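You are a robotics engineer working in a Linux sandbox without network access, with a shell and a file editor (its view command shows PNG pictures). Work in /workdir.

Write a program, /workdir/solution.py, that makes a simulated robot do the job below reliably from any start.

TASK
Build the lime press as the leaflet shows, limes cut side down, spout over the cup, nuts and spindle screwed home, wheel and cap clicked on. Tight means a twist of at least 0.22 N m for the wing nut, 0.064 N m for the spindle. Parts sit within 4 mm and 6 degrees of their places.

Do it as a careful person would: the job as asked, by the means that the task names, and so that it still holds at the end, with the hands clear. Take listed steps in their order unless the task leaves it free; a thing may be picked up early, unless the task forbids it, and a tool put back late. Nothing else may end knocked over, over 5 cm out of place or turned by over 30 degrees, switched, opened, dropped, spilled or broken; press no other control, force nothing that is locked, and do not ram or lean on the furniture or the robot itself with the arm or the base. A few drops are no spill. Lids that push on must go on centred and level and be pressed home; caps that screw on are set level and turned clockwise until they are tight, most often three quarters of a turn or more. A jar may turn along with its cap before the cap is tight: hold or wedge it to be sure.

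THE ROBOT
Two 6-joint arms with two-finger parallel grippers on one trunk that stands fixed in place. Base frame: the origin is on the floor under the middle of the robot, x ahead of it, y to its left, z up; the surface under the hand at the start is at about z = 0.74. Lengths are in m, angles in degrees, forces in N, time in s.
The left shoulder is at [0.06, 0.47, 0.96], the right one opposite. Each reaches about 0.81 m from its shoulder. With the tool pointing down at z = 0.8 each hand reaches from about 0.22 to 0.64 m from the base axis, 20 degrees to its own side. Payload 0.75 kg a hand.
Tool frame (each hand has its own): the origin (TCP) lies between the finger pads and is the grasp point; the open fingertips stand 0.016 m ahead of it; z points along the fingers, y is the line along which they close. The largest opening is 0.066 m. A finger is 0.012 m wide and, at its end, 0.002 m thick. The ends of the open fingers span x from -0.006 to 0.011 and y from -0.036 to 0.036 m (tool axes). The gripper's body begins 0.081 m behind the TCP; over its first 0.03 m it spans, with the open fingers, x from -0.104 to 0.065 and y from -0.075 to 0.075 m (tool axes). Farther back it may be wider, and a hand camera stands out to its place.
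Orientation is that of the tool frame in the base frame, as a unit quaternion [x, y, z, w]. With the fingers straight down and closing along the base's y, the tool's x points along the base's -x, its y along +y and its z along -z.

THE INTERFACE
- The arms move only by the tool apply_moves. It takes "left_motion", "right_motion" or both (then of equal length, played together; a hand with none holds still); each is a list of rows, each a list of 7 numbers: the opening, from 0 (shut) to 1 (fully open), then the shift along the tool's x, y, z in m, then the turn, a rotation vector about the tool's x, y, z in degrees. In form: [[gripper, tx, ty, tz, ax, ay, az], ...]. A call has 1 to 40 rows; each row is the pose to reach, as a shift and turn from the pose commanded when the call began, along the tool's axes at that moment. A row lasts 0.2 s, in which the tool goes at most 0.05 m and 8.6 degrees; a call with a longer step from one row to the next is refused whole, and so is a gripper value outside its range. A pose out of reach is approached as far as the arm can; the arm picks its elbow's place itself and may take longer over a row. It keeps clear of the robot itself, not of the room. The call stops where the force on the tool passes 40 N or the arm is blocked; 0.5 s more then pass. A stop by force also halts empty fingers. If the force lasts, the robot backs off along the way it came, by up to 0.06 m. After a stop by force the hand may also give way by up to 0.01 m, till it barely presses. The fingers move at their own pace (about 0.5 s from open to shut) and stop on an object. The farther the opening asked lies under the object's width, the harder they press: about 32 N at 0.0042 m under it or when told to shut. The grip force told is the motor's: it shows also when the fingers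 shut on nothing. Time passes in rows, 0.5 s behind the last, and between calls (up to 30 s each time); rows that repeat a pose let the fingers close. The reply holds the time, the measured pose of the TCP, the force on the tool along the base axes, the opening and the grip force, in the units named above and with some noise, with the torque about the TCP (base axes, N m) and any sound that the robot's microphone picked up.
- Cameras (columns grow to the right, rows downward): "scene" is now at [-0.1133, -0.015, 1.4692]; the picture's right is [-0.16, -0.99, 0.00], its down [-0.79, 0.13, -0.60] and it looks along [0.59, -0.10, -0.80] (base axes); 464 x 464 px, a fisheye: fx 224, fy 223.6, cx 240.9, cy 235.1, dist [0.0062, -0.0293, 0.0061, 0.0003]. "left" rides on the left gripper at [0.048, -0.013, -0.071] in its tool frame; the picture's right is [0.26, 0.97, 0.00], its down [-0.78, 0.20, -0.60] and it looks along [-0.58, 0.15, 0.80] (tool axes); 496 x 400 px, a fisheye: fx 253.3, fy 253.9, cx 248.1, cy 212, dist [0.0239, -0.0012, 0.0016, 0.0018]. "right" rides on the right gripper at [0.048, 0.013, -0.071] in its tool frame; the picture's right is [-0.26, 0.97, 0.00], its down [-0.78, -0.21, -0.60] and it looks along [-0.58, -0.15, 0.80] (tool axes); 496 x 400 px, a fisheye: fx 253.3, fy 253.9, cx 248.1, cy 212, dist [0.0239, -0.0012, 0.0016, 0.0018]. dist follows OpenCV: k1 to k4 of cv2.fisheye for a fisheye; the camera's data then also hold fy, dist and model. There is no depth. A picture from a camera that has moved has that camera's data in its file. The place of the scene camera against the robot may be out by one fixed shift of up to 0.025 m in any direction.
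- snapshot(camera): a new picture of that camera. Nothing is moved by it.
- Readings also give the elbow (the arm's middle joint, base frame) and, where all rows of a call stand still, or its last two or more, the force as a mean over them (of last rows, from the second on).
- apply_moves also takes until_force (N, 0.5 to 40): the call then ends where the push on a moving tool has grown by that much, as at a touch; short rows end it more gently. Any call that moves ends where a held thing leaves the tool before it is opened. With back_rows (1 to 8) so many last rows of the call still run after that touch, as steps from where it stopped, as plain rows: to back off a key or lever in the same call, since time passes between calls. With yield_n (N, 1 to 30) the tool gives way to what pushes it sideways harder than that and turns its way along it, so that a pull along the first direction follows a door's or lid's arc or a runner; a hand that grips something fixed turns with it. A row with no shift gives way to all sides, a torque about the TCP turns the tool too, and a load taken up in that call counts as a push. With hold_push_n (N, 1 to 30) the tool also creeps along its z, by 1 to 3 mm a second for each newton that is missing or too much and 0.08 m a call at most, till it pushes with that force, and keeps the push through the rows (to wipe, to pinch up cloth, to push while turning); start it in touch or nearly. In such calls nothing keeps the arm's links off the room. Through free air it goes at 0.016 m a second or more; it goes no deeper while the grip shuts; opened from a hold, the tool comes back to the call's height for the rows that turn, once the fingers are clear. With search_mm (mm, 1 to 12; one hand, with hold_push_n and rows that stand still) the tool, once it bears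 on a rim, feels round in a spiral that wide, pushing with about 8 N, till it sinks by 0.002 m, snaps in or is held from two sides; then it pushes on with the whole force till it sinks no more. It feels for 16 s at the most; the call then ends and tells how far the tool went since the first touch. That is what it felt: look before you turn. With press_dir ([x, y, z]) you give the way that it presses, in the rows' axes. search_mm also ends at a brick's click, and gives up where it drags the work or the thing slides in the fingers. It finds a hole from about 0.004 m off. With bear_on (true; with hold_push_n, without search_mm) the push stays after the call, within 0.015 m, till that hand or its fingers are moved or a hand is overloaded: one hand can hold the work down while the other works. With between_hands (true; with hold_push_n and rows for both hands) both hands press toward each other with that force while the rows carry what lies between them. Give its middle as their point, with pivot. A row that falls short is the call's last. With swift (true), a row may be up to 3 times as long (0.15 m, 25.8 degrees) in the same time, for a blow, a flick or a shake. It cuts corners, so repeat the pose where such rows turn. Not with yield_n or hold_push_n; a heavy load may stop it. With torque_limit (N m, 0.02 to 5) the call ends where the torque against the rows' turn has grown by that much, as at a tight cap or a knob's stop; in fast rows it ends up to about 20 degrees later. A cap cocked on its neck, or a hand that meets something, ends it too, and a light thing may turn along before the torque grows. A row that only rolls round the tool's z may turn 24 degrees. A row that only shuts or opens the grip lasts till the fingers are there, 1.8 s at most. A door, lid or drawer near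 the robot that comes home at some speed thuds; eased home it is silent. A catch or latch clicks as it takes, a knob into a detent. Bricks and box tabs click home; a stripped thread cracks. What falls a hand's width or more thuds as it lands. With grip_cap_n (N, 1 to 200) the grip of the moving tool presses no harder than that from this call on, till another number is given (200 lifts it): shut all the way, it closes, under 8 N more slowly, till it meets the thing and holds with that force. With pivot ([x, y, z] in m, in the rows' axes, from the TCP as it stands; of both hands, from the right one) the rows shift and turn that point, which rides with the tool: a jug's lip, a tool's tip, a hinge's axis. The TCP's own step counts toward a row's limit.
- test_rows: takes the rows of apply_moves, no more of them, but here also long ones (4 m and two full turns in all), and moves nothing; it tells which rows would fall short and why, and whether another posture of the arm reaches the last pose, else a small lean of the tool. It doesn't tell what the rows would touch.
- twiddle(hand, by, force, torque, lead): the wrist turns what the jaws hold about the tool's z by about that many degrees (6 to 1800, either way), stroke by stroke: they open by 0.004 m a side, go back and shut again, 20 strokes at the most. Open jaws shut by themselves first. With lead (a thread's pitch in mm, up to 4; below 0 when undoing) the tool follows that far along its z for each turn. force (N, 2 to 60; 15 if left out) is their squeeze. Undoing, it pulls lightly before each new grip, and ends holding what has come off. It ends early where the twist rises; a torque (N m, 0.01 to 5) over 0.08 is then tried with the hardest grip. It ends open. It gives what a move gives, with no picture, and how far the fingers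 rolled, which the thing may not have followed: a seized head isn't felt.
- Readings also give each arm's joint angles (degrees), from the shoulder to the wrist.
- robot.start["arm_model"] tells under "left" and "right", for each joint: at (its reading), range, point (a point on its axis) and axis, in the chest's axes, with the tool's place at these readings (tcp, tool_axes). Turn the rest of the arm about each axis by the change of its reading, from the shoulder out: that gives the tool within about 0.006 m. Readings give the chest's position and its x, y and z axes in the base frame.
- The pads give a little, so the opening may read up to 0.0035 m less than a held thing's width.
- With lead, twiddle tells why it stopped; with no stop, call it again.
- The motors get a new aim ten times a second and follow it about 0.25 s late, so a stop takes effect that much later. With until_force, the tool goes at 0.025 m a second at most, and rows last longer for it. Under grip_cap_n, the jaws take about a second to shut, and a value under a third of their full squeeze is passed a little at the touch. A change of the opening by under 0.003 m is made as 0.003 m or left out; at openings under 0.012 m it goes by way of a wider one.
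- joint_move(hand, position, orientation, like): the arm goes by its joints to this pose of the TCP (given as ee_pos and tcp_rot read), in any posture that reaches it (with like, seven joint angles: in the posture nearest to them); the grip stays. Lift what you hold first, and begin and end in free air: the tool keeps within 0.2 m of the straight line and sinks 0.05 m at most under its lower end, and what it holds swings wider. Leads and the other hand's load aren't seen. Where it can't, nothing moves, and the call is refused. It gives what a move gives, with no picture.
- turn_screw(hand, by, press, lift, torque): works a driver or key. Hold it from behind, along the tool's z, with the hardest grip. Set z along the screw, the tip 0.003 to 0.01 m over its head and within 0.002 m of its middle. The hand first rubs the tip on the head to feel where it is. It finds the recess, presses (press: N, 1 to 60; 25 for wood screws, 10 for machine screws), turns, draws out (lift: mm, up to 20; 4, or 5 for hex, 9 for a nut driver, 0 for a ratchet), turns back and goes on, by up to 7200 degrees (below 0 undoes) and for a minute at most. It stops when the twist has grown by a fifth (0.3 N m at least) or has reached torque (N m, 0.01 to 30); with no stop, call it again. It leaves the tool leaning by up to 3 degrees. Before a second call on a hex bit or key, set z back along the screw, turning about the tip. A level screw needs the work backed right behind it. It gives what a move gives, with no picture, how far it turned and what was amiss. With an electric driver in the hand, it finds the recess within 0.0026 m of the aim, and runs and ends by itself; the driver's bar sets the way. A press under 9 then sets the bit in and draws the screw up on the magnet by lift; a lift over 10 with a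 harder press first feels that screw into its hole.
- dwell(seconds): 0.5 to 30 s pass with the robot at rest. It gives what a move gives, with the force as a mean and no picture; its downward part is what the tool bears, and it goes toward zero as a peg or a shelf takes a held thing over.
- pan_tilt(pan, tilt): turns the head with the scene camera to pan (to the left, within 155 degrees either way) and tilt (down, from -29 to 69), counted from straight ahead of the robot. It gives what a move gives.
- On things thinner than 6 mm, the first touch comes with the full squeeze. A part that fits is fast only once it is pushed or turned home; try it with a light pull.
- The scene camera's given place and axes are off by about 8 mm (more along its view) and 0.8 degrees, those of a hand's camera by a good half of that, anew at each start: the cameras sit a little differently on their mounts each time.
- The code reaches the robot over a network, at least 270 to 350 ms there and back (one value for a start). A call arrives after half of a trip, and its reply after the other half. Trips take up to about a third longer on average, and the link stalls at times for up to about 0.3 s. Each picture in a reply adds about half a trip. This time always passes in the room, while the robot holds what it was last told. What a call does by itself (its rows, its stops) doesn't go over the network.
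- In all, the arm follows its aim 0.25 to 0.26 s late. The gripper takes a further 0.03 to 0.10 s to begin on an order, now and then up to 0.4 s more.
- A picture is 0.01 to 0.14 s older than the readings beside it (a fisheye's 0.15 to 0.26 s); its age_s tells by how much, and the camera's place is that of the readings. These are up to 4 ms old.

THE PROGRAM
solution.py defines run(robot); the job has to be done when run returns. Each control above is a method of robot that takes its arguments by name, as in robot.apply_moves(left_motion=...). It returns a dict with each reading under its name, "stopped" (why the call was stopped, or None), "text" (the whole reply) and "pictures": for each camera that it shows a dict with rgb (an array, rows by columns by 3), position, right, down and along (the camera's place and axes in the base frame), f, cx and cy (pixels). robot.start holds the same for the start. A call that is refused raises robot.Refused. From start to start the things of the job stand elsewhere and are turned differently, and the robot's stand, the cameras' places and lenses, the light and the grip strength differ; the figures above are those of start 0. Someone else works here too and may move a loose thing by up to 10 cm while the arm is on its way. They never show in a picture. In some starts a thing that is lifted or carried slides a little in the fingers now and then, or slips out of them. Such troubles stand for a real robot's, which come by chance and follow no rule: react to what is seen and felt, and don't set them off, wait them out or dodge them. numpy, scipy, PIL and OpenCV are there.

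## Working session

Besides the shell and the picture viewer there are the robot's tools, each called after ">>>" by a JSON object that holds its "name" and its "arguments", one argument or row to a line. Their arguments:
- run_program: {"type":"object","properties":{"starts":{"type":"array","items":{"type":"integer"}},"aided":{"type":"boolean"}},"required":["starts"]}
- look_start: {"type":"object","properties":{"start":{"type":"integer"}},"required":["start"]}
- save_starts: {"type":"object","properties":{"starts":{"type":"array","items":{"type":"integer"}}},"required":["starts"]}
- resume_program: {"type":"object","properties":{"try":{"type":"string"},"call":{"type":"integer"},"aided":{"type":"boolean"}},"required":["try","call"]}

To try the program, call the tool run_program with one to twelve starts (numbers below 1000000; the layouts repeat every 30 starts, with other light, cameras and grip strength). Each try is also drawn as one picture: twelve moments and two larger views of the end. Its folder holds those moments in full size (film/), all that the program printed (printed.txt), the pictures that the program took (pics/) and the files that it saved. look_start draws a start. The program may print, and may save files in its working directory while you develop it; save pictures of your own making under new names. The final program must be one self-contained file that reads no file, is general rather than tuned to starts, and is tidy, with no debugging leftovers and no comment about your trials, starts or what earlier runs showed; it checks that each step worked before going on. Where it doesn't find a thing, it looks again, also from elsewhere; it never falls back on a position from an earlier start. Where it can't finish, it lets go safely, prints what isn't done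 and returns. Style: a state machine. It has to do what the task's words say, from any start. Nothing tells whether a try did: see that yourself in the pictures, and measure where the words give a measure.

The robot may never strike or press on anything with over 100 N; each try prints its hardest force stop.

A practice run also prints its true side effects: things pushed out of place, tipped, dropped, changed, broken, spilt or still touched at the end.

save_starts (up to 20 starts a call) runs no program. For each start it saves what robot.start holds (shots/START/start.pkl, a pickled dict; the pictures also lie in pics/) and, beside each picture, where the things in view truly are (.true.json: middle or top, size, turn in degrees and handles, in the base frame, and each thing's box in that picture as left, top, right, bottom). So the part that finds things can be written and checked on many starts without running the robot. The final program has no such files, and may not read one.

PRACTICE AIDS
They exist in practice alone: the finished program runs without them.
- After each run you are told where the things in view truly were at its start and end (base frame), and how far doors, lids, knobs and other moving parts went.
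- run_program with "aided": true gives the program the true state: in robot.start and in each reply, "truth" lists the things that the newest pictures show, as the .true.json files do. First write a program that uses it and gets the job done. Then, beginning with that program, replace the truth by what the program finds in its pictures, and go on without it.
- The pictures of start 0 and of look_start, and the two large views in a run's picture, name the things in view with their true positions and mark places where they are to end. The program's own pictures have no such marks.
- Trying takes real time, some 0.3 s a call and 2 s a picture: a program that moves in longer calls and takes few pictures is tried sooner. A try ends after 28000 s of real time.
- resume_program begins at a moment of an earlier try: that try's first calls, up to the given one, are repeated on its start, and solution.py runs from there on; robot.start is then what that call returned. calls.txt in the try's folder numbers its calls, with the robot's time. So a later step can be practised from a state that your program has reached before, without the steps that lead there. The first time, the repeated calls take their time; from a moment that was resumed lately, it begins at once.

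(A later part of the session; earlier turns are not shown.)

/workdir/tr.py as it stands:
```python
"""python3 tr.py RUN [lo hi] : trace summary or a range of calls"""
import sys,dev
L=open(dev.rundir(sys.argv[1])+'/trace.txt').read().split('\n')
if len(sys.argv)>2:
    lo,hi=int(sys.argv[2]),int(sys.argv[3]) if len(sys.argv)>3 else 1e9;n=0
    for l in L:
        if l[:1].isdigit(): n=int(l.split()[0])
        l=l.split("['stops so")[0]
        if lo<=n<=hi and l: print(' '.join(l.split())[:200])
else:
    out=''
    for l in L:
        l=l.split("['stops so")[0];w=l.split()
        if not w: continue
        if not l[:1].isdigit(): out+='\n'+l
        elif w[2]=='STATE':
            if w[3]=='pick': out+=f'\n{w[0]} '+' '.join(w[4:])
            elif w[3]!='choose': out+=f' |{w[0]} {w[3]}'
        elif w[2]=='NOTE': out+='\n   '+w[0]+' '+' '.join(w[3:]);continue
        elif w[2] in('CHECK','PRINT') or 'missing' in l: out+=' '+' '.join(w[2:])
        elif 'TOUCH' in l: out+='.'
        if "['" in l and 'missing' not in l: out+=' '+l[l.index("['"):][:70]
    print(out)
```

>>> {"name": "run_program", "arguments": {
  "starts": [100,106,110,109,87,93,107,73,75,81,82]
}}

```text
start 100: the program ran to its end; ended at 1724 s after 661 calls; force stops 0; side effects: none; picture: runs/047_start100/film.png
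truly, at the start (base frame, m): screw press base middle [0.439, 0.15, 0.837], turned -95.0 degrees; juice cup middle [0.264, 0.207, 0.76], turned 66.0 degrees; pip strainer middle [0.243, 0.314, 0.751], turned -83.0 degrees; juice pan middle [0.537, 0.39, 0.754], turned -90.0 degrees; slotted press ring middle [0.525, 0.552, 0.765], turned -3.0 degrees; brass sieve middle [0.313, 0.57, 0.752], turned -20.0 degrees; lime half middle [0.336, -0.074, 0.758], turned -42.0 degrees; lime half middle [0.231, -0.265, 0.753], turned -54.0 degrees; lime half middle [0.546, -0.343, 0.753], turned -147.0 degrees; press plate middle [0.365, 0.405, 0.759], turned -103.0 degrees; crossbar middle [0.41, -0.125, 0.75], turned -90.0 degrees; brass sleeve middle [0.315, -0.219, 0.773], turned -34.0 degrees; washer middle [0.514, -0.156, 0.757], turned -89.0 degrees; brass sleeve middle [0.453, -0.118, 0.765], turned 77.0 degrees; washer middle [0.514, -0.196, 0.757], turned -89.0 degrees; wing nut middle [0.594, -0.002, 0.756], turned 75.0 degrees
truly, at the end (base frame, m): screw press base middle [0.413, 0.213, 0.837], turned -120.0 degrees; juice cup middle [0.353, 0.248, 0.774], turned 81.0 degrees; pip strainer middle [0.353, 0.248, 0.794], turned -83.0 degrees; juice pan middle [0.436, 0.198, 0.82], turned -120.0 degrees; slotted press ring middle [0.449, 0.191, 0.841], turned -75.0 degrees; lime half middle [0.474, 0.205, 0.833], turned -12.0 degrees; press plate middle [0.449, 0.191, 0.865], turned -118.0 degrees; crossbar middle [0.45, 0.193, 0.912], turned -120.0 degrees; brass sleeve middle [0.497, 0.274, 0.877], turned 52.0 degrees; wing nut middle [0.594, -0.004, 0.756], turned 74.0 degrees; spindle middle [0.459, -0.274, 0.754], turned -170.0 degrees; hand wheel middle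 [0.347, -0.338, 0.748], turned 11.0 degrees; parts board middle [0.542, -0.136, 0.757], turned -89.0 degrees; leaflet middle [0.754, 0.087, 0.873], turned -94.0 degrees; small lime board middle [0.302, -0.185, 0.744], turned -90.0 degrees
pick: the nut lies otherwise than it seemed
choose: the nut can't be brought to its place as it seems to lie
choose: the nut can't be brought to its place as it seems to lie
choose: the nut can't be brought to its place as it seems to lie
choose: the nut can't be brought to its place as it seems to lie
choose: the nut can't be brought to its place as it seems to lie
choose: the nut can't be brought to its place as it seems to lie
choose: the nut can't be brought to its place as it seems to lie
pick: the nut lies otherwise than it seemed
choose: the nut can't be brought to its place as it seems to lie
choose: the nut can't be brought to its place as it seems to lie
choose: the nut can't be brought to its place as it seems to lie
choose: the nut can't be brought to its place as it seems to lie
choose: the nut can't be brought to its place as it seems to lie
choose: the nut can't be brought to its place as it seems to lie
clock 1717.3 calls 661 cpu 276 real 1504 MB 412

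start 106: the program ran to its end; ended at 1628 s after 655 calls; force stops 0; side effects: sp nut1 is still touched; picture: runs/047_start106/film.png
truly, at the start (base frame, m): screw press base middle [0.433, 0.09, 0.837], turned -90.0 degrees; juice cup middle [0.26, 0.094, 0.76], turned -178.0 degrees; pip strainer middle [0.27, 0.183, 0.751], turned -9.0 degrees; juice pan middle [0.475, 0.301, 0.754], turned -94.0 degrees; slotted press ring middle [0.523, 0.567, 0.765], turned -22.0 degrees; brass sieve middle [0.304, 0.593, 0.752], turned -32.0 degrees; lime half middle [0.328, -0.085, 0.761], turned -157.0 degrees; lime half middle [0.302, -0.204, 0.761], turned -92.0 degrees; lime half middle [0.326, -0.28, 0.758], turned -179.0 degrees; press plate middle [0.306, 0.343, 0.759], turned -87.0 degrees; crossbar middle [0.399, -0.186, 0.75], turned -90.0 degrees; brass sleeve middle [0.621, -0.027, 0.765], turned -5.0 degrees; washer middle [0.497, -0.22, 0.757], turned -90.0 degrees; brass sleeve middle [0.273, -0.318, 0.765], turned -26.0 degrees; washer middle [0.497, -0.26, 0.757], turned -90.0 degrees; wing nut middle [0.342, -0.405, 0.748], turned 62.0 degrees
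truly, at the end (base frame, m): screw press base middle [0.431, 0.21, 0.837], turned -126.0 degrees; juice cup middle [0.375, 0.251, 0.774], turned -153.0 degrees; pip strainer middle [0.375, 0.251, 0.794], turned 1.0 degrees; juice pan middle [0.453, 0.195, 0.82], turned -126.0 degrees; slotted press ring middle [0.465, 0.187, 0.841], turned -30.0 degrees; brass sieve middle [0.463, 0.186, 0.828], turned -52.0 degrees; lime half middle [0.439, 0.204, 0.833], turned 76.0 degrees; lime half middle [0.463, 0.155, 0.833], turned -134.0 degrees; press plate middle [0.465, 0.187, 0.865], turned -92.0 degrees; crossbar middle [0.465, 0.186, 0.912], turned -125.0 degrees; brass sleeve middle [0.52, 0.262, 0.877], turned 4.0 degrees; washer middle [0.52, 0.263, 0.919], turned -44.0 degrees; brass sleeve middle [0.411, 0.11, 0.877], turned 137.0 degrees; washer middle [0.411, 0.109, 0.919], turned -16.0 degrees; wing nut middle [0.342, -0.405, 0.748], turned 62.0 degrees; wing nut middle [0.258, 0.076, 1.004], turned 179.0 degrees
put_down: the spindle isn't where it should be
pick: the lime isn't where it should be
put_down: the nut has slipped out of the fingers
put_down: the right arm can't reach
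put_down: the right arm has no free way
put_down: the right arm has no free way
put_down: the right arm has no free way
put_down: the right arm has no free way
put_down: the right arm has no free way
put_down: the right arm has no free way
put_down: the right arm has no free way
put_down: the right arm has no free way
put_down: the right arm has no free way
put_down: the right arm has no free way
put_down: the right arm has no free way
clock 1566.3 calls 655 cpu 257 real 1477 MB 390

start 110: the program ran to its end; ended at 2570 s after 1042 calls; force stops 0; side effects: none; picture: runs/047_start110/film.png
truly, at the start (base frame, m): screw press base middle [0.533, -0.01, 0.837], turned -90.0 degrees; juice cup middle [0.441, -0.175, 0.76], turned 95.0 degrees; pip strainer middle [0.357, 0.138, 0.751], turned 129.0 degrees; juice pan middle [0.599, 0.249, 0.754], turned -105.0 degrees; slotted press ring middle [0.734, 0.429, 0.765], turned 4.0 degrees; brass sieve middle [0.444, 0.447, 0.752], turned -43.0 degrees; lime half middle [0.423, -0.258, 0.761], turned -73.0 degrees; lime half middle [0.405, -0.326, 0.761], turned -88.0 degrees; lime half middle [0.407, -0.392, 0.761], turned -88.0 degrees; press plate middle [0.41, 0.252, 0.759], turned -90.0 degrees; crossbar middle [0.516, -0.266, 0.75], turned -89.0 degrees; brass sleeve middle [0.606, -0.291, 0.773], turned 29.0 degrees; washer middle [0.59, -0.366, 0.757], turned -87.0 degrees; brass sleeve middle [0.485, -0.422, 0.765], turned 94.0 degrees; washer middle [0.592, -0.406, 0.757], turned -87.0 degrees; wing nut middle [0.753, -0.32, 0.748], turned -44.0 degrees
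truly, at the end (base frame, m): screw press base middle [0.4, 0.205, 0.837], turned -112.0 degrees; juice cup middle [0.336, 0.23, 0.774], turned 103.0 degrees; pip strainer middle [0.337, 0.231, 0.794], turned 139.0 degrees; juice pan middle [0.426, 0.195, 0.82], turned -113.0 degrees; slotted press ring middle [0.44, 0.189, 0.841], turned 174.0 degrees; brass sieve middle [0.439, 0.189, 0.828], turned -110.0 degrees; press plate middle [0.44, 0.189, 0.865], turned -98.0 degrees; crossbar middle [0.439, 0.188, 0.912], turned -112.0 degrees; brass sleeve middle [0.474, 0.276, 0.877], turned 38.0 degrees; washer middle [0.474, 0.276, 0.919], turned -73.0 degrees; brass sleeve middle [0.403, 0.102, 0.877], turned 71.0 degrees; washer middle [0.403, 0.102, 0.919], turned -30.0 degrees; wing nut middle [0.403, 0.102, 0.932], turned 44.0 degrees; wing nut middle [0.474, 0.276, 0.932], turned -138.0 degrees; spindle middle [0.439, 0.188, 0.932], turned 65.0 degrees; hand wheel middle [0.439, 0.188, 0.958], turned 84.0 degrees
pick: the pan isn't where it should be
choose: the nut can't be brought to its place as it seems to lie
pick: the nut isn't where it should be
the press is built
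clock 2570.1 calls 1042 cpu 300 real 1931 MB 425

start 109: the program ran to its end; ended at 2633 s after 1083 calls; force stops 0; side effects: none; picture: runs/047_start109/film.png
truly, at the start (base frame, m): screw press base middle [0.429, 0.136, 0.837], turned -87.0 degrees; juice cup middle [0.232, 0.046, 0.76], turned 2.0 degrees; pip strainer middle [0.247, 0.17, 0.751], turned 120.0 degrees; juice pan middle [0.444, 0.37, 0.754], turned -80.0 degrees; slotted press ring middle [0.672, 0.562, 0.765], turned 141.0 degrees; brass sieve middle [0.3, 0.577, 0.752], turned -95.0 degrees; lime half middle [0.233, -0.169, 0.761], turned -15.0 degrees; lime half middle [0.236, -0.029, 0.753], turned 139.0 degrees; lime half middle [0.292, -0.212, 0.757], turned 84.0 degrees; press plate middle [0.25, 0.377, 0.759], turned -86.0 degrees; crossbar middle [0.36, -0.125, 0.75], turned -90.0 degrees; brass sleeve middle [0.641, -0.043, 0.765], turned -14.0 degrees; washer middle [0.447, -0.17, 0.757], turned -90.0 degrees; brass sleeve middle [0.408, -0.082, 0.765], turned -52.0 degrees; washer middle [0.447, -0.21, 0.757], turned -90.0 degrees; wing nut middle [0.203, -0.223, 0.756], turned 46.0 degrees
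truly, at the end (base frame, m): screw press base middle [0.382, 0.196, 0.837], turned -136.0 degrees; juice cup middle [0.332, 0.245, 0.774], turned -28.0 degrees; pip strainer middle [0.333, 0.244, 0.794], turned -120.0 degrees; juice pan middle [0.401, 0.175, 0.82], turned -136.0 degrees; slotted press ring middle [0.411, 0.165, 0.841], turned 48.0 degrees; brass sieve middle [0.412, 0.163, 0.828], turned -126.0 degrees; press plate middle [0.412, 0.165, 0.865], turned -86.0 degrees; crossbar middle [0.41, 0.165, 0.912], turned 44.0 degrees; washer middle [0.478, 0.231, 0.919], turned -136.0 degrees; washer middle [0.344, 0.1, 0.919], turned -106.0 degrees; wing nut middle [0.478, 0.231, 0.932], turned -159.0 degrees; wing nut middle [0.344, 0.1, 0.932], turned -145.0 degrees; spindle middle [0.41, 0.165, 0.932], turned -133.0 degrees; hand wheel middle [0.41, 0.165, 0.958], turned 97.0 degrees; end cap middle [0.41, 0.165, 0.976], turned 111.0 degrees; small lime board middle [0.24, -0.186, 0.744], turned -100.0 degrees
pick: the nut lies otherwise than it seemed
pick: the right hand was stopped: out of reach
pick: the right hand was stopped: out of reach
pick: the right hand was stopped: out of reach
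pick: the right hand was stopped: out of reach
pick: the right hand was stopped: out of reach
pick: the right hand was stopped: out of reach
the press is built
clock 2632.4 calls 1083 cpu 304 real 1989 MB 381

start 87: the program ran to its end; ended at 2451 s after 1017 calls; force stops 0; side effects: none; picture: runs/047_start87/film.png
truly, at the start (base frame, m): screw press base middle [0.424, 0.1, 0.837], turned -94.0 degrees; juice cup middle [0.332, -0.085, 0.76], turned -116.0 degrees; pip strainer middle [0.261, 0.061, 0.751], turned 99.0 degrees; juice pan middle [0.491, 0.315, 0.754], turned -90.0 degrees; slotted press ring middle [0.692, 0.453, 0.765], turned -54.0 degrees; brass sieve middle [0.492, 0.561, 0.752], turned 74.0 degrees; lime half middle [0.359, -0.184, 0.758], turned -180.0 degrees; lime half middle [0.406, -0.359, 0.753], turned -30.0 degrees; lime half middle [0.274, -0.262, 0.761], turned -42.0 degrees; press plate middle [0.308, 0.319, 0.759], turned -76.0 degrees; crossbar middle [0.42, -0.197, 0.75], turned -88.0 degrees; brass sleeve middle [0.512, -0.369, 0.765], turned 167.0 degrees; washer middle [0.5, -0.2, 0.757], turned -98.0 degrees; brass sleeve middle [0.568, -0.371, 0.765], turned 118.0 degrees; washer middle [0.494, -0.239, 0.757], turned -98.0 degrees; wing nut middle [0.268, -0.005, 0.748], turned -25.0 degrees
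truly, at the end (base frame, m): screw press base middle [0.379, 0.204, 0.837], turned -109.0 degrees; juice cup middle [0.313, 0.225, 0.774], turned -133.0 degrees; pip strainer middle [0.313, 0.224, 0.794], turned -158.0 degrees; juice pan middle [0.405, 0.195, 0.82], turned -109.0 degrees; slotted press ring middle [0.418, 0.19, 0.841], turned -24.0 degrees; brass sieve middle [0.418, 0.19, 0.828], turned -5.0 degrees; press plate middle [0.419, 0.19, 0.865], turned -81.0 degrees; crossbar middle [0.419, 0.19, 0.912], turned -109.0 degrees; brass sleeve middle [0.449, 0.279, 0.877], turned -121.0 degrees; washer middle [0.45, 0.278, 0.919], turned 3.0 degrees; brass sleeve middle [0.388, 0.102, 0.877], turned 138.0 degrees; washer middle [0.389, 0.101, 0.919], turned 3.0 degrees; wing nut middle [0.45, 0.279, 0.932], turned -138.0 degrees; wing nut middle [0.388, 0.101, 0.932], turned -132.0 degrees; spindle middle [0.419, 0.19, 0.932], turned -136.0 degrees; hand wheel middle [0.419, 0.19, 0.958], turned 84.0 degrees
pick: the nut lies otherwise than it seemed
the press is built
clock 2450.4 calls 1017 cpu 285 real 1870 MB 417

start 93: the program ran to its end; ended at 2624 s after 1096 calls; force stops 0; side effects: none; picture: runs/047_start93/film.png
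truly, at the start (base frame, m): screw press base middle [0.433, 0.09, 0.837], turned -90.0 degrees; juice cup middle [0.267, 0.031, 0.76], turned -37.0 degrees; pip strainer middle [0.271, 0.151, 0.751], turned -86.0 degrees; juice pan middle [0.472, 0.307, 0.754], turned -92.0 degrees; slotted press ring middle [0.602, 0.495, 0.765], turned -15.0 degrees; brass sieve middle [0.363, 0.529, 0.752], turned 136.0 degrees; lime half middle [0.295, -0.094, 0.757], turned -33.0 degrees; lime half middle [0.344, -0.395, 0.753], turned 75.0 degrees; lime half middle [0.332, -0.259, 0.761], turned 95.0 degrees; press plate middle [0.307, 0.334, 0.759], turned -89.0 degrees; crossbar middle [0.411, -0.201, 0.75], turned -82.0 degrees; brass sleeve middle [0.571, 0.024, 0.765], turned -79.0 degrees; washer middle [0.497, -0.22, 0.757], turned -90.0 degrees; brass sleeve middle [0.662, -0.344, 0.765], turned 119.0 degrees; washer middle [0.497, -0.26, 0.757], turned -90.0 degrees; wing nut middle [0.68, -0.126, 0.748], turned 112.0 degrees
truly, at the end (base frame, m): screw press base middle [0.429, 0.199, 0.837], turned -123.0 degrees; juice cup middle [0.372, 0.237, 0.774], turned -9.0 degrees; pip strainer middle [0.373, 0.236, 0.794], turned -73.0 degrees; juice pan middle [0.453, 0.183, 0.82], turned -123.0 degrees; slotted press ring middle [0.465, 0.176, 0.841], turned -96.0 degrees; brass sieve middle [0.466, 0.175, 0.828], turned 44.0 degrees; lime half middle [0.463, 0.145, 0.833], turned 152.0 degrees; press plate middle [0.465, 0.176, 0.865], turned -92.0 degrees; crossbar middle [0.465, 0.175, 0.912], turned -123.0 degrees; brass sleeve middle [0.515, 0.255, 0.877], turned -69.0 degrees; washer middle [0.516, 0.254, 0.919], turned -88.0 degrees; brass sleeve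 middle [0.413, 0.098, 0.877], turned 167.0 degrees; washer middle [0.413, 0.097, 0.919], turned -58.0 degrees; wing nut middle [0.516, 0.255, 0.932], turned -148.0 degrees; wing nut middle [0.413, 0.098, 0.932], turned -132.0 degrees; spindle middle [0.465, 0.175, 0.932], turned -63.0 degrees
pick: the nut lies otherwise than it seemed
the press is built
clock 2623.7 calls 1096 cpu 298 real 2025 MB 410

start 107: the program ran to its end; ended at 1305 s after 542 calls; force stops 0; side effects: none; picture: runs/047_start107/film.png
truly, at the start (base frame, m): screw press base middle [0.469, 0.084, 0.837], turned -92.0 degrees; juice cup middle [0.246, 0.039, 0.76], turned 87.0 degrees; pip strainer middle [0.266, 0.256, 0.751], turned 175.0 degrees; juice pan middle [0.476, 0.336, 0.754], turned -93.0 degrees; slotted press ring middle [0.582, 0.543, 0.765], turned 85.0 degrees; brass sieve middle [0.356, 0.537, 0.752], turned 161.0 degrees; lime half middle [0.29, -0.171, 0.761], turned 156.0 degrees; lime half middle [0.235, -0.26, 0.753], turned 49.0 degrees; lime half middle [0.244, -0.393, 0.753], turned -98.0 degrees; press plate middle [0.306, 0.378, 0.759], turned -96.0 degrees; crossbar middle [0.397, -0.168, 0.75], turned -87.0 degrees; brass sleeve middle [0.526, -0.306, 0.773], turned 112.0 degrees; washer middle [0.497, -0.22, 0.757], turned -90.0 degrees; brass sleeve middle [0.62, -0.224, 0.765], turned 131.0 degrees; washer middle [0.497, -0.26, 0.757], turned -90.0 degrees; wing nut middle [0.287, -0.082, 0.748], turned -56.0 degrees
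truly, at the end (base frame, m): screw press base middle [0.423, 0.205, 0.837], turned -116.0 degrees; juice cup middle [0.361, 0.236, 0.774], turned 91.0 degrees; pip strainer middle [0.361, 0.233, 0.794], turned 179.0 degrees; juice pan middle [0.448, 0.192, 0.82], turned -115.0 degrees; slotted press ring middle [0.462, 0.186, 0.841], turned 9.0 degrees; brass sieve middle [0.462, 0.186, 0.828], turned 93.0 degrees; lime half middle [0.464, 0.157, 0.833], turned -66.0 degrees; press plate middle [0.461, 0.187, 0.865], turned -122.0 degrees; crossbar middle [0.397, -0.168, 0.75], turned -87.0 degrees; brass sleeve middle [0.42, 0.102, 0.877], turned 160.0 degrees; washer middle [0.497, -0.22, 0.757], turned -90.0 degrees; brass sleeve middle [0.502, 0.271, 0.877], turned 150.0 degrees; washer middle [0.497, -0.26, 0.757], turned -90.0 degrees; wing nut middle [0.287, -0.082, 0.748], turned -56.0 degrees; wing nut middle [0.436, -0.313, 0.748], turned -12.0 degrees; spindle middle [0.432, -0.176, 0.753], turned -167.0 degrees
pick: the sieve isn't where it should be
choose: the crossbar can't be brought to its place as it seems to lie
choose: the crossbar can't be brought to its place as it seems to lie
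choose: the crossbar can't be brought to its place as it seems to lie
choose: the crossbar can't be brought to its place as it seems to lie
choose: the crossbar can't be brought to its place as it seems to lie
choose: the crossbar can't be brought to its place as it seems to lie
choose: the crossbar can't be brought to its place as it seems to lie
choose: the crossbar can't be brought to its place as it seems to lie
choose: the crossbar can't be brought to its place as it seems to lie
choose: the crossbar can't be brought to its place as it seems to lie
choose: the crossbar can't be brought to its place as it seems to lie
choose: the crossbar can't be brought to its place as it seems to lie
choose: the crossbar can't be brought to its place as it seems to lie
choose: the crossbar can't be brought to its place as it seems to lie
clock 1147.2 calls 542 cpu 203 real 1228 MB 320

start 73: the program ran to its end; ended at 2730 s after 1154 calls; force stops 0; side effects: none; picture: runs/047_start73/film.png
truly, at the start (base frame, m): screw press base middle [0.433, 0.04, 0.837], turned -90.0 degrees; juice cup middle [0.35, -0.128, 0.76], turned -79.0 degrees; pip strainer middle [0.269, 0.081, 0.751], turned -106.0 degrees; juice pan middle [0.499, 0.258, 0.754], turned -97.0 degrees; slotted press ring middle [0.591, 0.463, 0.765], turned -40.0 degrees; brass sieve middle [0.371, 0.558, 0.752], turned -156.0 degrees; lime half middle [0.61, -0.052, 0.753], turned 86.0 degrees; lime half middle [0.234, -0.355, 0.753], turned 175.0 degrees; lime half middle [0.358, -0.283, 0.757], turned 178.0 degrees; press plate middle [0.285, 0.312, 0.759], turned -53.0 degrees; crossbar middle [0.41, -0.225, 0.75], turned -90.0 degrees; brass sleeve middle [0.294, -0.062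, 0.765], turned -130.0 degrees; washer middle [0.497, -0.27, 0.757], turned -90.0 degrees; brass sleeve middle [0.629, -0.297, 0.765], turned 114.0 degrees; washer middle [0.497, -0.31, 0.757], turned -90.0 degrees; wing nut middle [0.36, -0.43, 0.748], turned -20.0 degrees
truly, at the end (base frame, m): screw press base middle [0.402, 0.206, 0.837], turned -113.0 degrees; juice cup middle [0.338, 0.232, 0.774], turned 46.0 degrees; pip strainer middle [0.339, 0.231, 0.794], turned -113.0 degrees; juice pan middle [0.428, 0.194, 0.82], turned -114.0 degrees; slotted press ring middle [0.44, 0.189, 0.841], turned -108.0 degrees; brass sieve middle [0.44, 0.186, 0.828], turned 122.0 degrees; press plate middle [0.442, 0.189, 0.865], turned -61.0 degrees; crossbar middle [0.441, 0.191, 0.912], turned -113.0 degrees; brass sleeve middle [0.477, 0.276, 0.877], turned -46.0 degrees; washer middle [0.477, 0.277, 0.919], turned -53.0 degrees; brass sleeve middle [0.404, 0.104, 0.877], turned 90.0 degrees; washer middle [0.404, 0.103, 0.919], turned -18.0 degrees; wing nut middle [0.403, 0.103, 0.932], turned -122.0 degrees; wing nut middle [0.477, 0.276, 0.932], turned 23.0 degrees; spindle middle [0.441, 0.191, 0.932], turned 99.0 degrees; hand wheel middle [0.441, 0.191, 0.958], turned 65.0 degrees
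insert: the sleeve has slipped out of the fingers
the press is built
clock 2729.4 calls 1154 cpu 307 real 2033 MB 420

start 75: the program ran to its end; ended at 2389 s after 1003 calls; force stops 0; side effects: none; picture: runs/047_start75/film.png
truly, at the start (base frame, m): screw press base middle [0.52, 0.08, 0.837], turned -5.0 degrees; juice cup middle [0.319, -0.066, 0.76], turned 108.0 degrees; pip strainer middle [0.332, 0.155, 0.751], turned -138.0 degrees; juice pan middle [0.526, 0.3, 0.754], turned -84.0 degrees; slotted press ring middle [0.528, 0.607, 0.765], turned -171.0 degrees; brass sieve middle [0.389, 0.542, 0.752], turned -1.0 degrees; lime half middle [0.296, -0.161, 0.757], turned 72.0 degrees; lime half middle [0.352, -0.236, 0.761], turned -90.0 degrees; lime half middle [0.352, -0.302, 0.761], turned -90.0 degrees; press plate middle [0.342, 0.308, 0.759], turned 113.0 degrees; crossbar middle [0.468, -0.192, 0.75], turned -81.0 degrees; brass sleeve middle [0.683, -0.275, 0.765], turned -3.0 degrees; washer middle [0.547, -0.22, 0.757], turned -90.0 degrees; brass sleeve middle [0.419, -0.409, 0.765], turned 115.0 degrees; washer middle [0.547, -0.26, 0.757], turned -90.0 degrees; wing nut middle [0.554, -0.161, 0.756], turned -82.0 degrees
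truly, at the end (base frame, m): screw press base middle [0.4, 0.131, 0.837], turned 22.0 degrees; juice cup middle [0.426, 0.066, 0.774], turned 179.0 degrees; pip strainer middle [0.426, 0.066, 0.794], turned -146.0 degrees; juice pan middle [0.389, 0.156, 0.82], turned 20.0 degrees; slotted press ring middle [0.384, 0.171, 0.841], turned 136.0 degrees; press plate middle [0.384, 0.17, 0.865], turned 15.0 degrees; crossbar middle [0.384, 0.17, 0.912], turned 21.0 degrees; washer middle [0.298, 0.135, 0.919], turned -76.0 degrees; brass sleeve middle [0.297, 0.136, 0.877], turned 167.0 degrees; washer middle [0.472, 0.205, 0.919], turned -31.0 degrees; wing nut middle [0.297, 0.136, 0.932], turned -2.0 degrees; wing nut middle [0.472, 0.205, 0.932], turned 176.0 degrees; spindle middle [0.384, 0.17, 0.932], turned -105.0 degrees; hand wheel middle [0.384, 0.17, 0.958], turned -5.0 degrees; end cap middle [0.384, 0.17, 0.976], turned -28.0 degrees; small lime board middle [0.347, -0.233, 0.744], turned -90.0 degrees
pick: the cup isn't where it should be
pick: the nut lies otherwise than it seemed
pick: the nut isn't gripped
pick: the nut lies otherwise than it seemed
the press is built
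clock 2388.4 calls 1003 cpu 297 real 1914 MB 407

start 81: the program ran to its end; ended at 2791 s after 1158 calls; force stops 0; side effects: none; picture: runs/047_start81/film.png
truly, at the start (base frame, m): screw press base middle [0.459, 0.044, 0.837], turned -86.0 degrees; juice cup middle [0.392, -0.14, 0.76], turned -130.0 degrees; pip strainer middle [0.336, 0.478, 0.751], turned 67.0 degrees; juice pan middle [0.551, 0.275, 0.754], turned -89.0 degrees; slotted press ring middle [0.62, 0.499, 0.765], turned -48.0 degrees; brass sieve middle [0.465, 0.49, 0.752], turned -179.0 degrees; lime half middle [0.382, -0.242, 0.761], turned -93.0 degrees; lime half middle [0.379, -0.308, 0.761], turned -93.0 degrees; lime half middle [0.371, -0.417, 0.758], turned -21.0 degrees; press plate middle [0.351, 0.262, 0.759], turned 116.0 degrees; crossbar middle [0.462, -0.223, 0.75], turned -89.0 degrees; brass sleeve middle [0.53, -0.465, 0.765], turned 29.0 degrees; washer middle [0.554, -0.277, 0.757], turned -93.0 degrees; brass sleeve middle [0.293, -0.239, 0.765], turned -47.0 degrees; washer middle [0.553, -0.317, 0.757], turned -93.0 degrees; wing nut middle [0.479, -0.414, 0.748], turned 83.0 degrees
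truly, at the end (base frame, m): screw press base middle [0.336, 0.187, 0.837], turned -136.0 degrees; juice cup middle [0.288, 0.236, 0.774], turned 81.0 degrees; pip strainer middle [0.287, 0.236, 0.794], turned 26.0 degrees; juice pan middle [0.356, 0.167, 0.82], turned -135.0 degrees; slotted press ring middle [0.366, 0.156, 0.841], turned -127.0 degrees; brass sieve middle [0.368, 0.154, 0.828], turned 180.0 degrees; press plate middle [0.367, 0.154, 0.865], turned 101.0 degrees; crossbar middle [0.365, 0.156, 0.912], turned 44.0 degrees; washer middle [0.433, 0.222, 0.919], turned -53.0 degrees; washer middle [0.299, 0.091, 0.919], turned 6.0 degrees; wing nut middle [0.298, 0.091, 0.932], turned 35.0 degrees; wing nut middle [0.433, 0.222, 0.932], turned 23.0 degrees; spindle middle [0.365, 0.156, 0.932], turned -147.0 degrees; hand wheel middle [0.365, 0.156, 0.958], turned -94.0 degrees; end cap middle [0.365, 0.156, 0.976], turned -125.0 degrees; small lime board middle [0.38, -0.313, 0.744], turned -93.0 degrees
pick: the pan has slipped out of the fingers
pick: the nut lies otherwise than it seemed
pick: the nut lies otherwise than it seemed
pick: the nut lies otherwise than it seemed
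insert: the spindle has slipped out of the fingers
pick: the wheel lies otherwise than it seemed
pick: the wheel lies otherwise than it seemed
pick: the right arm can't reach
pick: the wheel lies otherwise than it seemed
pick: the wheel lies otherwise than it seemed
the press is built
clock 2791.1 calls 1158 cpu 317 real 2063 MB 391

start 82: the program ran to its end; ended at 3434 s after 1356 calls; force stops 0; side effects: none; picture: runs/047_start82/film.png
truly, at the start (base frame, m): screw press base middle [0.503, 0.001, 0.837], turned -92.0 degrees; juice cup middle [0.326, -0.192, 0.76], turned -79.0 degrees; pip strainer middle [0.335, -0.038, 0.751], turned 42.0 degrees; juice pan middle [0.55, 0.237, 0.754], turned -87.0 degrees; slotted press ring middle [0.626, 0.42, 0.765], turned -132.0 degrees; brass sieve middle [0.373, 0.47, 0.752], turned 146.0 degrees; lime half middle [0.418, -0.543, 0.753], turned -73.0 degrees; lime half middle [0.35, -0.309, 0.761], turned 167.0 degrees; lime half middle [0.558, -0.52, 0.753], turned 16.0 degrees; press plate middle [0.378, 0.254, 0.759], turned -101.0 degrees; crossbar middle [0.473, -0.275, 0.75], turned -90.0 degrees; brass sleeve middle [0.491, -0.509, 0.765], turned 170.0 degrees; washer middle [0.547, -0.32, 0.757], turned -90.0 degrees; brass sleeve middle [0.659, -0.287, 0.765], turned 176.0 degrees; washer middle [0.547, -0.36, 0.757], turned -90.0 degrees; wing nut middle [0.38, -0.418, 0.756], turned 72.0 degrees
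truly, at the end (base frame, m): screw press base middle [0.377, 0.204, 0.837], turned -106.0 degrees; juice cup middle [0.311, 0.224, 0.774], turned -21.0 degrees; pip strainer middle [0.312, 0.223, 0.794], turned 56.0 degrees; juice pan middle [0.405, 0.196, 0.82], turned -104.0 degrees; slotted press ring middle [0.419, 0.193, 0.841], turned -162.0 degrees; press plate middle [0.419, 0.193, 0.865], turned -102.0 degrees; crossbar middle [0.418, 0.192, 0.912], turned -106.0 degrees; washer middle [0.443, 0.283, 0.919], turned -21.0 degrees; washer middle [0.392, 0.103, 0.919], turned 4.0 degrees; wing nut middle [0.392, 0.103, 0.932], turned -114.0 degrees; wing nut middle [0.443, 0.283, 0.932], turned -129.0 degrees; spindle middle [0.418, 0.192, 0.932], turned 35.0 degrees; hand wheel middle [0.418, 0.192, 0.958], turned 17.0 degrees; end cap middle [0.418, 0.192, 0.976], turned 149.0 degrees; small lime board middle [0.386, -0.338, 0.744], turned -78.0 degrees; parts board middle [0.576, -0.3, 0.757], turned -90.0 degrees
insert: the pan doesn't go in
pick: the pan isn't where it should be
pick: the nut lies otherwise than it seemed
the press is built
clock 3433.5 calls 1356 cpu 404 real 2342 MB 428
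```

```bash
cd /workdir && for s in 100 106 107; do echo == $s; python3 tr.py 047.$s | grep -nE "PRINT" | cut -c1-700; done
```

```text
== 100
23:564 right nut stage w34 lean119 PRINT pick: the nut lies otherwise than it seemed |570 recover PRINT choose: the nut can't be brought to its place as it seems to lie |571 recover |572 search |579 locate [('spindle', np.float64(0.31))] missing [] PRINT choose: the nut can't be brought to its place as it seems to lie |579 recover |580 search |586 locate [('spindle', np.float64(0.31))] missing [] PRINT choose: the nut can't be brought to its place as it seems to lie |586 recover |587 search |593 locate [('spindle', np.float64(0.31))] missing [] PRINT choose: the nut can't be brought to its place as it seems to lie |593 recover |594 search |600 locate [('spindle', np.float64(0.31))] missing [
24:621 right nut stage w34 lean123 PRINT pick: the nut lies otherwise than it seemed |625 recover PRINT choose: the nut can't be brought to its place as it seems to lie |626 recover |627 search |633 locate [('spindle', np.float64(0.31))] missing [] PRINT choose: the nut can't be brought to its place as it seems to lie |633 recover |634 search |640 locate [('spindle', np.float64(0.31))] missing [] PRINT choose: the nut can't be brought to its place as it seems to lie |640 recover |641 search |647 locate [('spindle', np.float64(0.31))] missing [] PRINT choose: the nut can't be brought to its place as it seems to lie |647 recover |648 search |654 locate [('spindle', np.float64(0.31))] missing [
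== 106
4:75 right spindle stage w28 lean70. |85 put_down. PRINT put_down: the spindle isn't where it should be |92 recover |93 search |99 locate [('nut', np.float64(0.33))] missing [] |99 drag
11:276 right lime stage w44 lean0 PRINT pick: the lime isn't where it should be |281 recover |282 search |286 locate [('nut', np.float64(0.33))] missing []
26:609 right nut stage w38 lean136. |619 put_down ['stopped in row 12 (right hand): the held thing left the tool; the co PRINT put_down: the nut has slipped out of the fingers |620 recover |622 search |629 locate [] missing []
27:634 right nut stage w39 lean134. |644 put_down PRINT put_down: the right arm can't reach |646 recover |647 put_down PRINT put_down: the right arm has no free way |647 recover |648 put_down PRINT put_down: the right arm has no free way |648 recover |649 put_down PRINT put_down: the right arm has no free way |649 recover |650 put_down PRINT put_down: the right arm has no free way |650 recover |651 put_down PRINT put_down: the right arm has no free way |651 recover |652 put_down PRINT put_down: the right arm has no free way |652 recover |653 put_down PRINT put_down: the right arm has no free way |653 recover |654 put_down PRINT put_down: the right arm has no free way |654 recover |655 put_do
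== 107
7:182 left sieve seat w11 lean0 PRINT pick: the sieve isn't where it should be |186 recover |187 check CHECK pan [-0.2 0.7 0.2] [-0. 0.1 -0.5] True |191 search |195 locate [('spindle', np.float64(0.31))] missing []
18:452 left sleeve seat w18 lean0. |462 insert.. |473 check CHECK sleeve [-0.4 0.1 -0.1] [-0.1 -0.1 0. ] True PRINT choose: the crossbar can't be brought to its place as it seems to lie |477 recover |477 search |482 locate [('spindle', np.float64(0.31))] missing [] PRINT choose: the crossbar can't be brought to its place as it seems to lie |482 recover |483 search |487 locate [('spindle', np.float64(0.31))] missing [] PRINT choose: the crossbar can't be brought to its place as it seems to lie |487 recover |488 search |492 locate [('spindle', np.float64(0.31))] missing [] PRINT choose: the crossbar can't be brought to its place as it seems to lie |492 recover |493 search |497 locate [('spindl
```

```bash
cd /workdir && python3 tr.py 047.106 615 660 | cut -c1-170 | head -75
```

```text
615 1474s/1320 r 3 [576.6 35.9 770.6] err [-0.4 0.5 -0.8] [-0.1 0. 0. ] F [-10. -12.1 3.5] op52.1
616 1476s/1321 r 4 [576.6 35.9 757.9] err [-0.3 -0.7 0.3] [0.2 0. 0. ] F [ -8.7 -10.8 4.8] op52.1
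617 1478s/1321 r 3 TOUCH [576.6 35.9 753.9] err [-1.6 -0.7 -0.4] [ 0.3 -0. 0.1] F [-8.6 -9.5 5.1] op52.1
618 1480s/1322 r open 0.0 -> 37.4 sq14 moved [-0.9 2.3 0.5]
619 1482s/1323 r 4 [576.7 38.2 780.8] err [5.7 0.5 2.5] [-0.1 0.5 0.1] F [11.2 13.3 -8.9] op37.4
619 1482s/1323 STATE put_down right nut stage w38 lean136
620 1486s/1324 r 20 [310.4 41.3 781.8] err [-38.3 -77.9 -42.8] [ 9.9 7.9 12.8] F [1.8 1.3 0. ] op0.0 stopped in row 12 (right hand): the held thing left the tool; the com
620 1486s/1324 PRINT put_down: the nut has slipped out of the fingers
620 1486s/1324 STATE recover right nut stage w38 lean136
621 1488s/1325 r open 7.0 -> 6.0 sq0 moved [ 0.1 -0. 0. ]
622 1489s/1325 r 4 [388.6 46.4 868.5] err [5. 1.5 4.9] [-0.6 0.5 -0. ] F [-0.6 0.4 -5.1] op6.0
622 1489s/1325 STATE choose
622 1489s/1325 STATE search
624 1497s/1328 r 26 [ 300. -400. 1030.] err [ 0.7 0.9 -2. ] [-0.4 0.1 -0.4] F [5.8 2.2 0.9] op6.0
625 1503s/1329 l 20 [397.8 58.1 881.2] err [-0.1 -5.5 2.3] [0.5 0.2 0.4] F [ 1.3 -1.8 2.6] op65.5
627 1509s/1332 l 22 [ 300. 400. 1030.] err [ 0.1 -0.4 0.9] [-0.1 0. 0.2] F [ 5.1 -2.4 2.8] op65.5
628 1516s/1334 r 24 [380.5 6.9 870.1] err [-1.9 3.9 0.9] [-0.4 0. -0.2] F [1.9 2.9 2.6] op66.0
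629 1516s/1335 STATE locate
630 1535s/1379 r 25 [ 300. -400. 1030.] err [-1.4 -0.7 0. ] [-0.3 -0.2 -0.1] F [6.3 2. 3.5] op66.0
631 1543s/1381 l 31 [349. 60.9 820.2] err [-1.7 -3.1 0.2] [-0.1 -0.2 0.4] F [ 0.7 -2.3 2.2] op65.5
633 1552s/1384 l 36 [330.4 83.5 818.2] err [2.2 1.2 2.5] [-0.1 0. 0.1] F [-0.3 -1.1 2.1] op65.5
634 1552s/1385 [] missing []
634 1552s/1385 STATE choose
634 1552s/1396 STATE pick right nut stage w39 lean134
635 1566s/1399 l 24 [ 300. 400. 1030.] err [-0.7 2.2 -2. ] [-0.3 0. -0.2] F [ 4.7 -2.1 1.6] op65.5
636 1574s/1401 r 30 [333.3 78.9 792.2] err [-0.3 -1.7 1.2] [-0.1 0. -0.2] F [-2.3 -5.2 3.2] op66.0
637 1574s/1402 fit nut [637] 0.31 [ 3. -0.2 3.2] [ 0.1 -30. -0.1] 0.2s
638 1577s/1402 r 4 [363.2 84.1 777.2] err [-0.8 1.4 -0.7] [-0.2 -0.1 0.2] F [-4.9 -7. 4.5] op48.2
639 1577s/1404 fit nut [637, 639] 0.35 [-0.2 0.1 0.3] [-0.4 -0. 0.5] 0.4s
640 1580s/1407 r 2 [363.3 82.6 771.8] err [-0.1 -0. -0.5] [-0.1 0. -0. ] F [0.9 1.3 1.6] op48.2
641 1582s/1407 r 5 [363.3 82.6 753.9] err [0.2 0.4 0.1] [ 0. -0.1 0.2] F [-3.8 -5.5 3.9] op48.2
642 1584s/1408 r 3 TOUCH [363.3 82.6 749.9] err [ 2.5 1.1 -0.9] [-0.3 0.3 0.1] F [-1.8 -4.4 6. ] op48.2
643 1585s/1408 r open 0.0 -> 38.9 sq14 moved [ 1. -1. 0.6]
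644 1587s/1409 r 4 [363.5 84.9 777.6] err [-4.5 -2.4 3.6] [ 0.4 -0.1 0.3] F [ 4.8 9.2 -7.6] op38.9
644 1587s/1409 STATE put_down right nut stage w39 lean134
645 1593s/1411 r 22 [271. 82.1 778.7] err [-0.9 -1.1 -1.2] [ 0.1 -0.3 0.2] F [-2.9 -6. 4.3] op38.9
646 1593s/1412 fit HELD nut [646] 0.37 [-0.9 -0. 0.4] [ -0.6 -27.5 -1.7] 0.1s
646 1593s/1412 PRINT put_down: the right arm can't reach
646 1593s/1412 STATE recover right nut stage w39 lean134
647 1596s/1413 r 4 [269.8 80.6 809. ] err [-3.2 -1.6 1.7] [ 0.2 -0.1 0.3] F [ 4.3 8.2 -6.6] op38.9
647 1596s/1416 STATE put_down right nut stage w39 lean134
647 1596s/1416 PRINT put_down: the right arm has no free way
647 1596s/1416 STATE recover right nut stage w39 lean134
648 1600s/1418 r 4 [268.2 79.6 835.5] err [-2.8 -1.2 3.1] [ 0.3 -0.2 0.5] F [-0.7 0.9 -5.2] op38.9
648 1600s/1421 STATE put_down right nut stage w39 lean134
648 1600s/1422 PRINT put_down: the right arm has no free way
648 1600s/1422 STATE recover right nut stage w39 lean134
649 1603s/1423 r 4 [267. 79.7 861.3] err [-4. -1.4 3.1] [ 0.4 -0. 0.2] F [-0.1 0.7 -5.7] op38.9
649 1603s/1425 STATE put_down right nut stage w39 lean134
649 1603s/1426 PRINT put_down: the right arm has no free way
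649 1603s/1426 STATE recover right nut stage w39 lean134
650 1607s/1427 r 4 [265.5 79. 886.3] err [-3.2 -1.7 3. ] [ 0.5 -0.1 0.2] F [ 0.4 0.9 -6.1] op38.9
650 1607s/1429 STATE put_down right nut stage w39 lean134
650 1607s/1430 PRINT put_down: the right arm has no free way
650 1607s/1430 STATE recover right nut stage w39 lean134
651 1611s/1431 r 4 [263.6 78.8 912. ] err [-3.1 -0.9 4.1] [ 0.4 -0. 0.2] F [ 0.4 1.8 -5.4] op38.9
651 1611s/1436 STATE put_down right nut stage w39 lean134
651 1611s/1438 PRINT put_down: the right arm has no free way
651 1611s/1438 STATE recover right nut stage w39 lean134
652 1615s/1440 r 4 [262.5 79.4 937. ] err [-3. -1.8 3.4] [ 0.6 -0.1 0.1] F [ 0.2 0.9 -6.2] op38.9
652 1615s/1447 STATE put_down right nut stage w39 lean134
652 1615s/1447 PRINT put_down: the right arm has no free way
652 1615s/1447 STATE recover right nut stage w39 lean134
653 1619s/1449 r 4 [260.5 79.6 962.6] err [-3.6 -0. 3.6] [ 0.2 -0.2 0.3] F [ 1.2 1.2 -5.3] op38.9
653 1619s/1454 STATE put_down right nut stage w39 lean134
653 1619s/1454 PRINT put_down: the right arm has no free way
653 1619s/1454 STATE recover right nut stage w39 lean134
654 1624s/1455 r 4 [260.2 79.4 987.5] err [-2.8 -1.3 3. ] [ 0.5 -0.2 0. ] F [ 0.2 1.4 -4.6] op38.9
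654 1624s/1458 STATE put_down right nut stage w39 lean134
654 1624s/1458 PRINT put_down: the right arm has no free way
654 1624s/1458 STATE recover right nut stage w39 lean134
655 1628s/1460 r 4 [ 258.7 79.4 1013.5] err [-2.7 -1.5 4. ] [ 0.6 -0. 0.2] F [ 1. 1.8 -4.9] op38.9
655 1628s/1463 STATE put_down right nut stage w39 lean134
655 1628s/1463 PRINT put_down: the right arm has no free way
655 1628s/1463 STATE recover right nut stage w39 lean134
```

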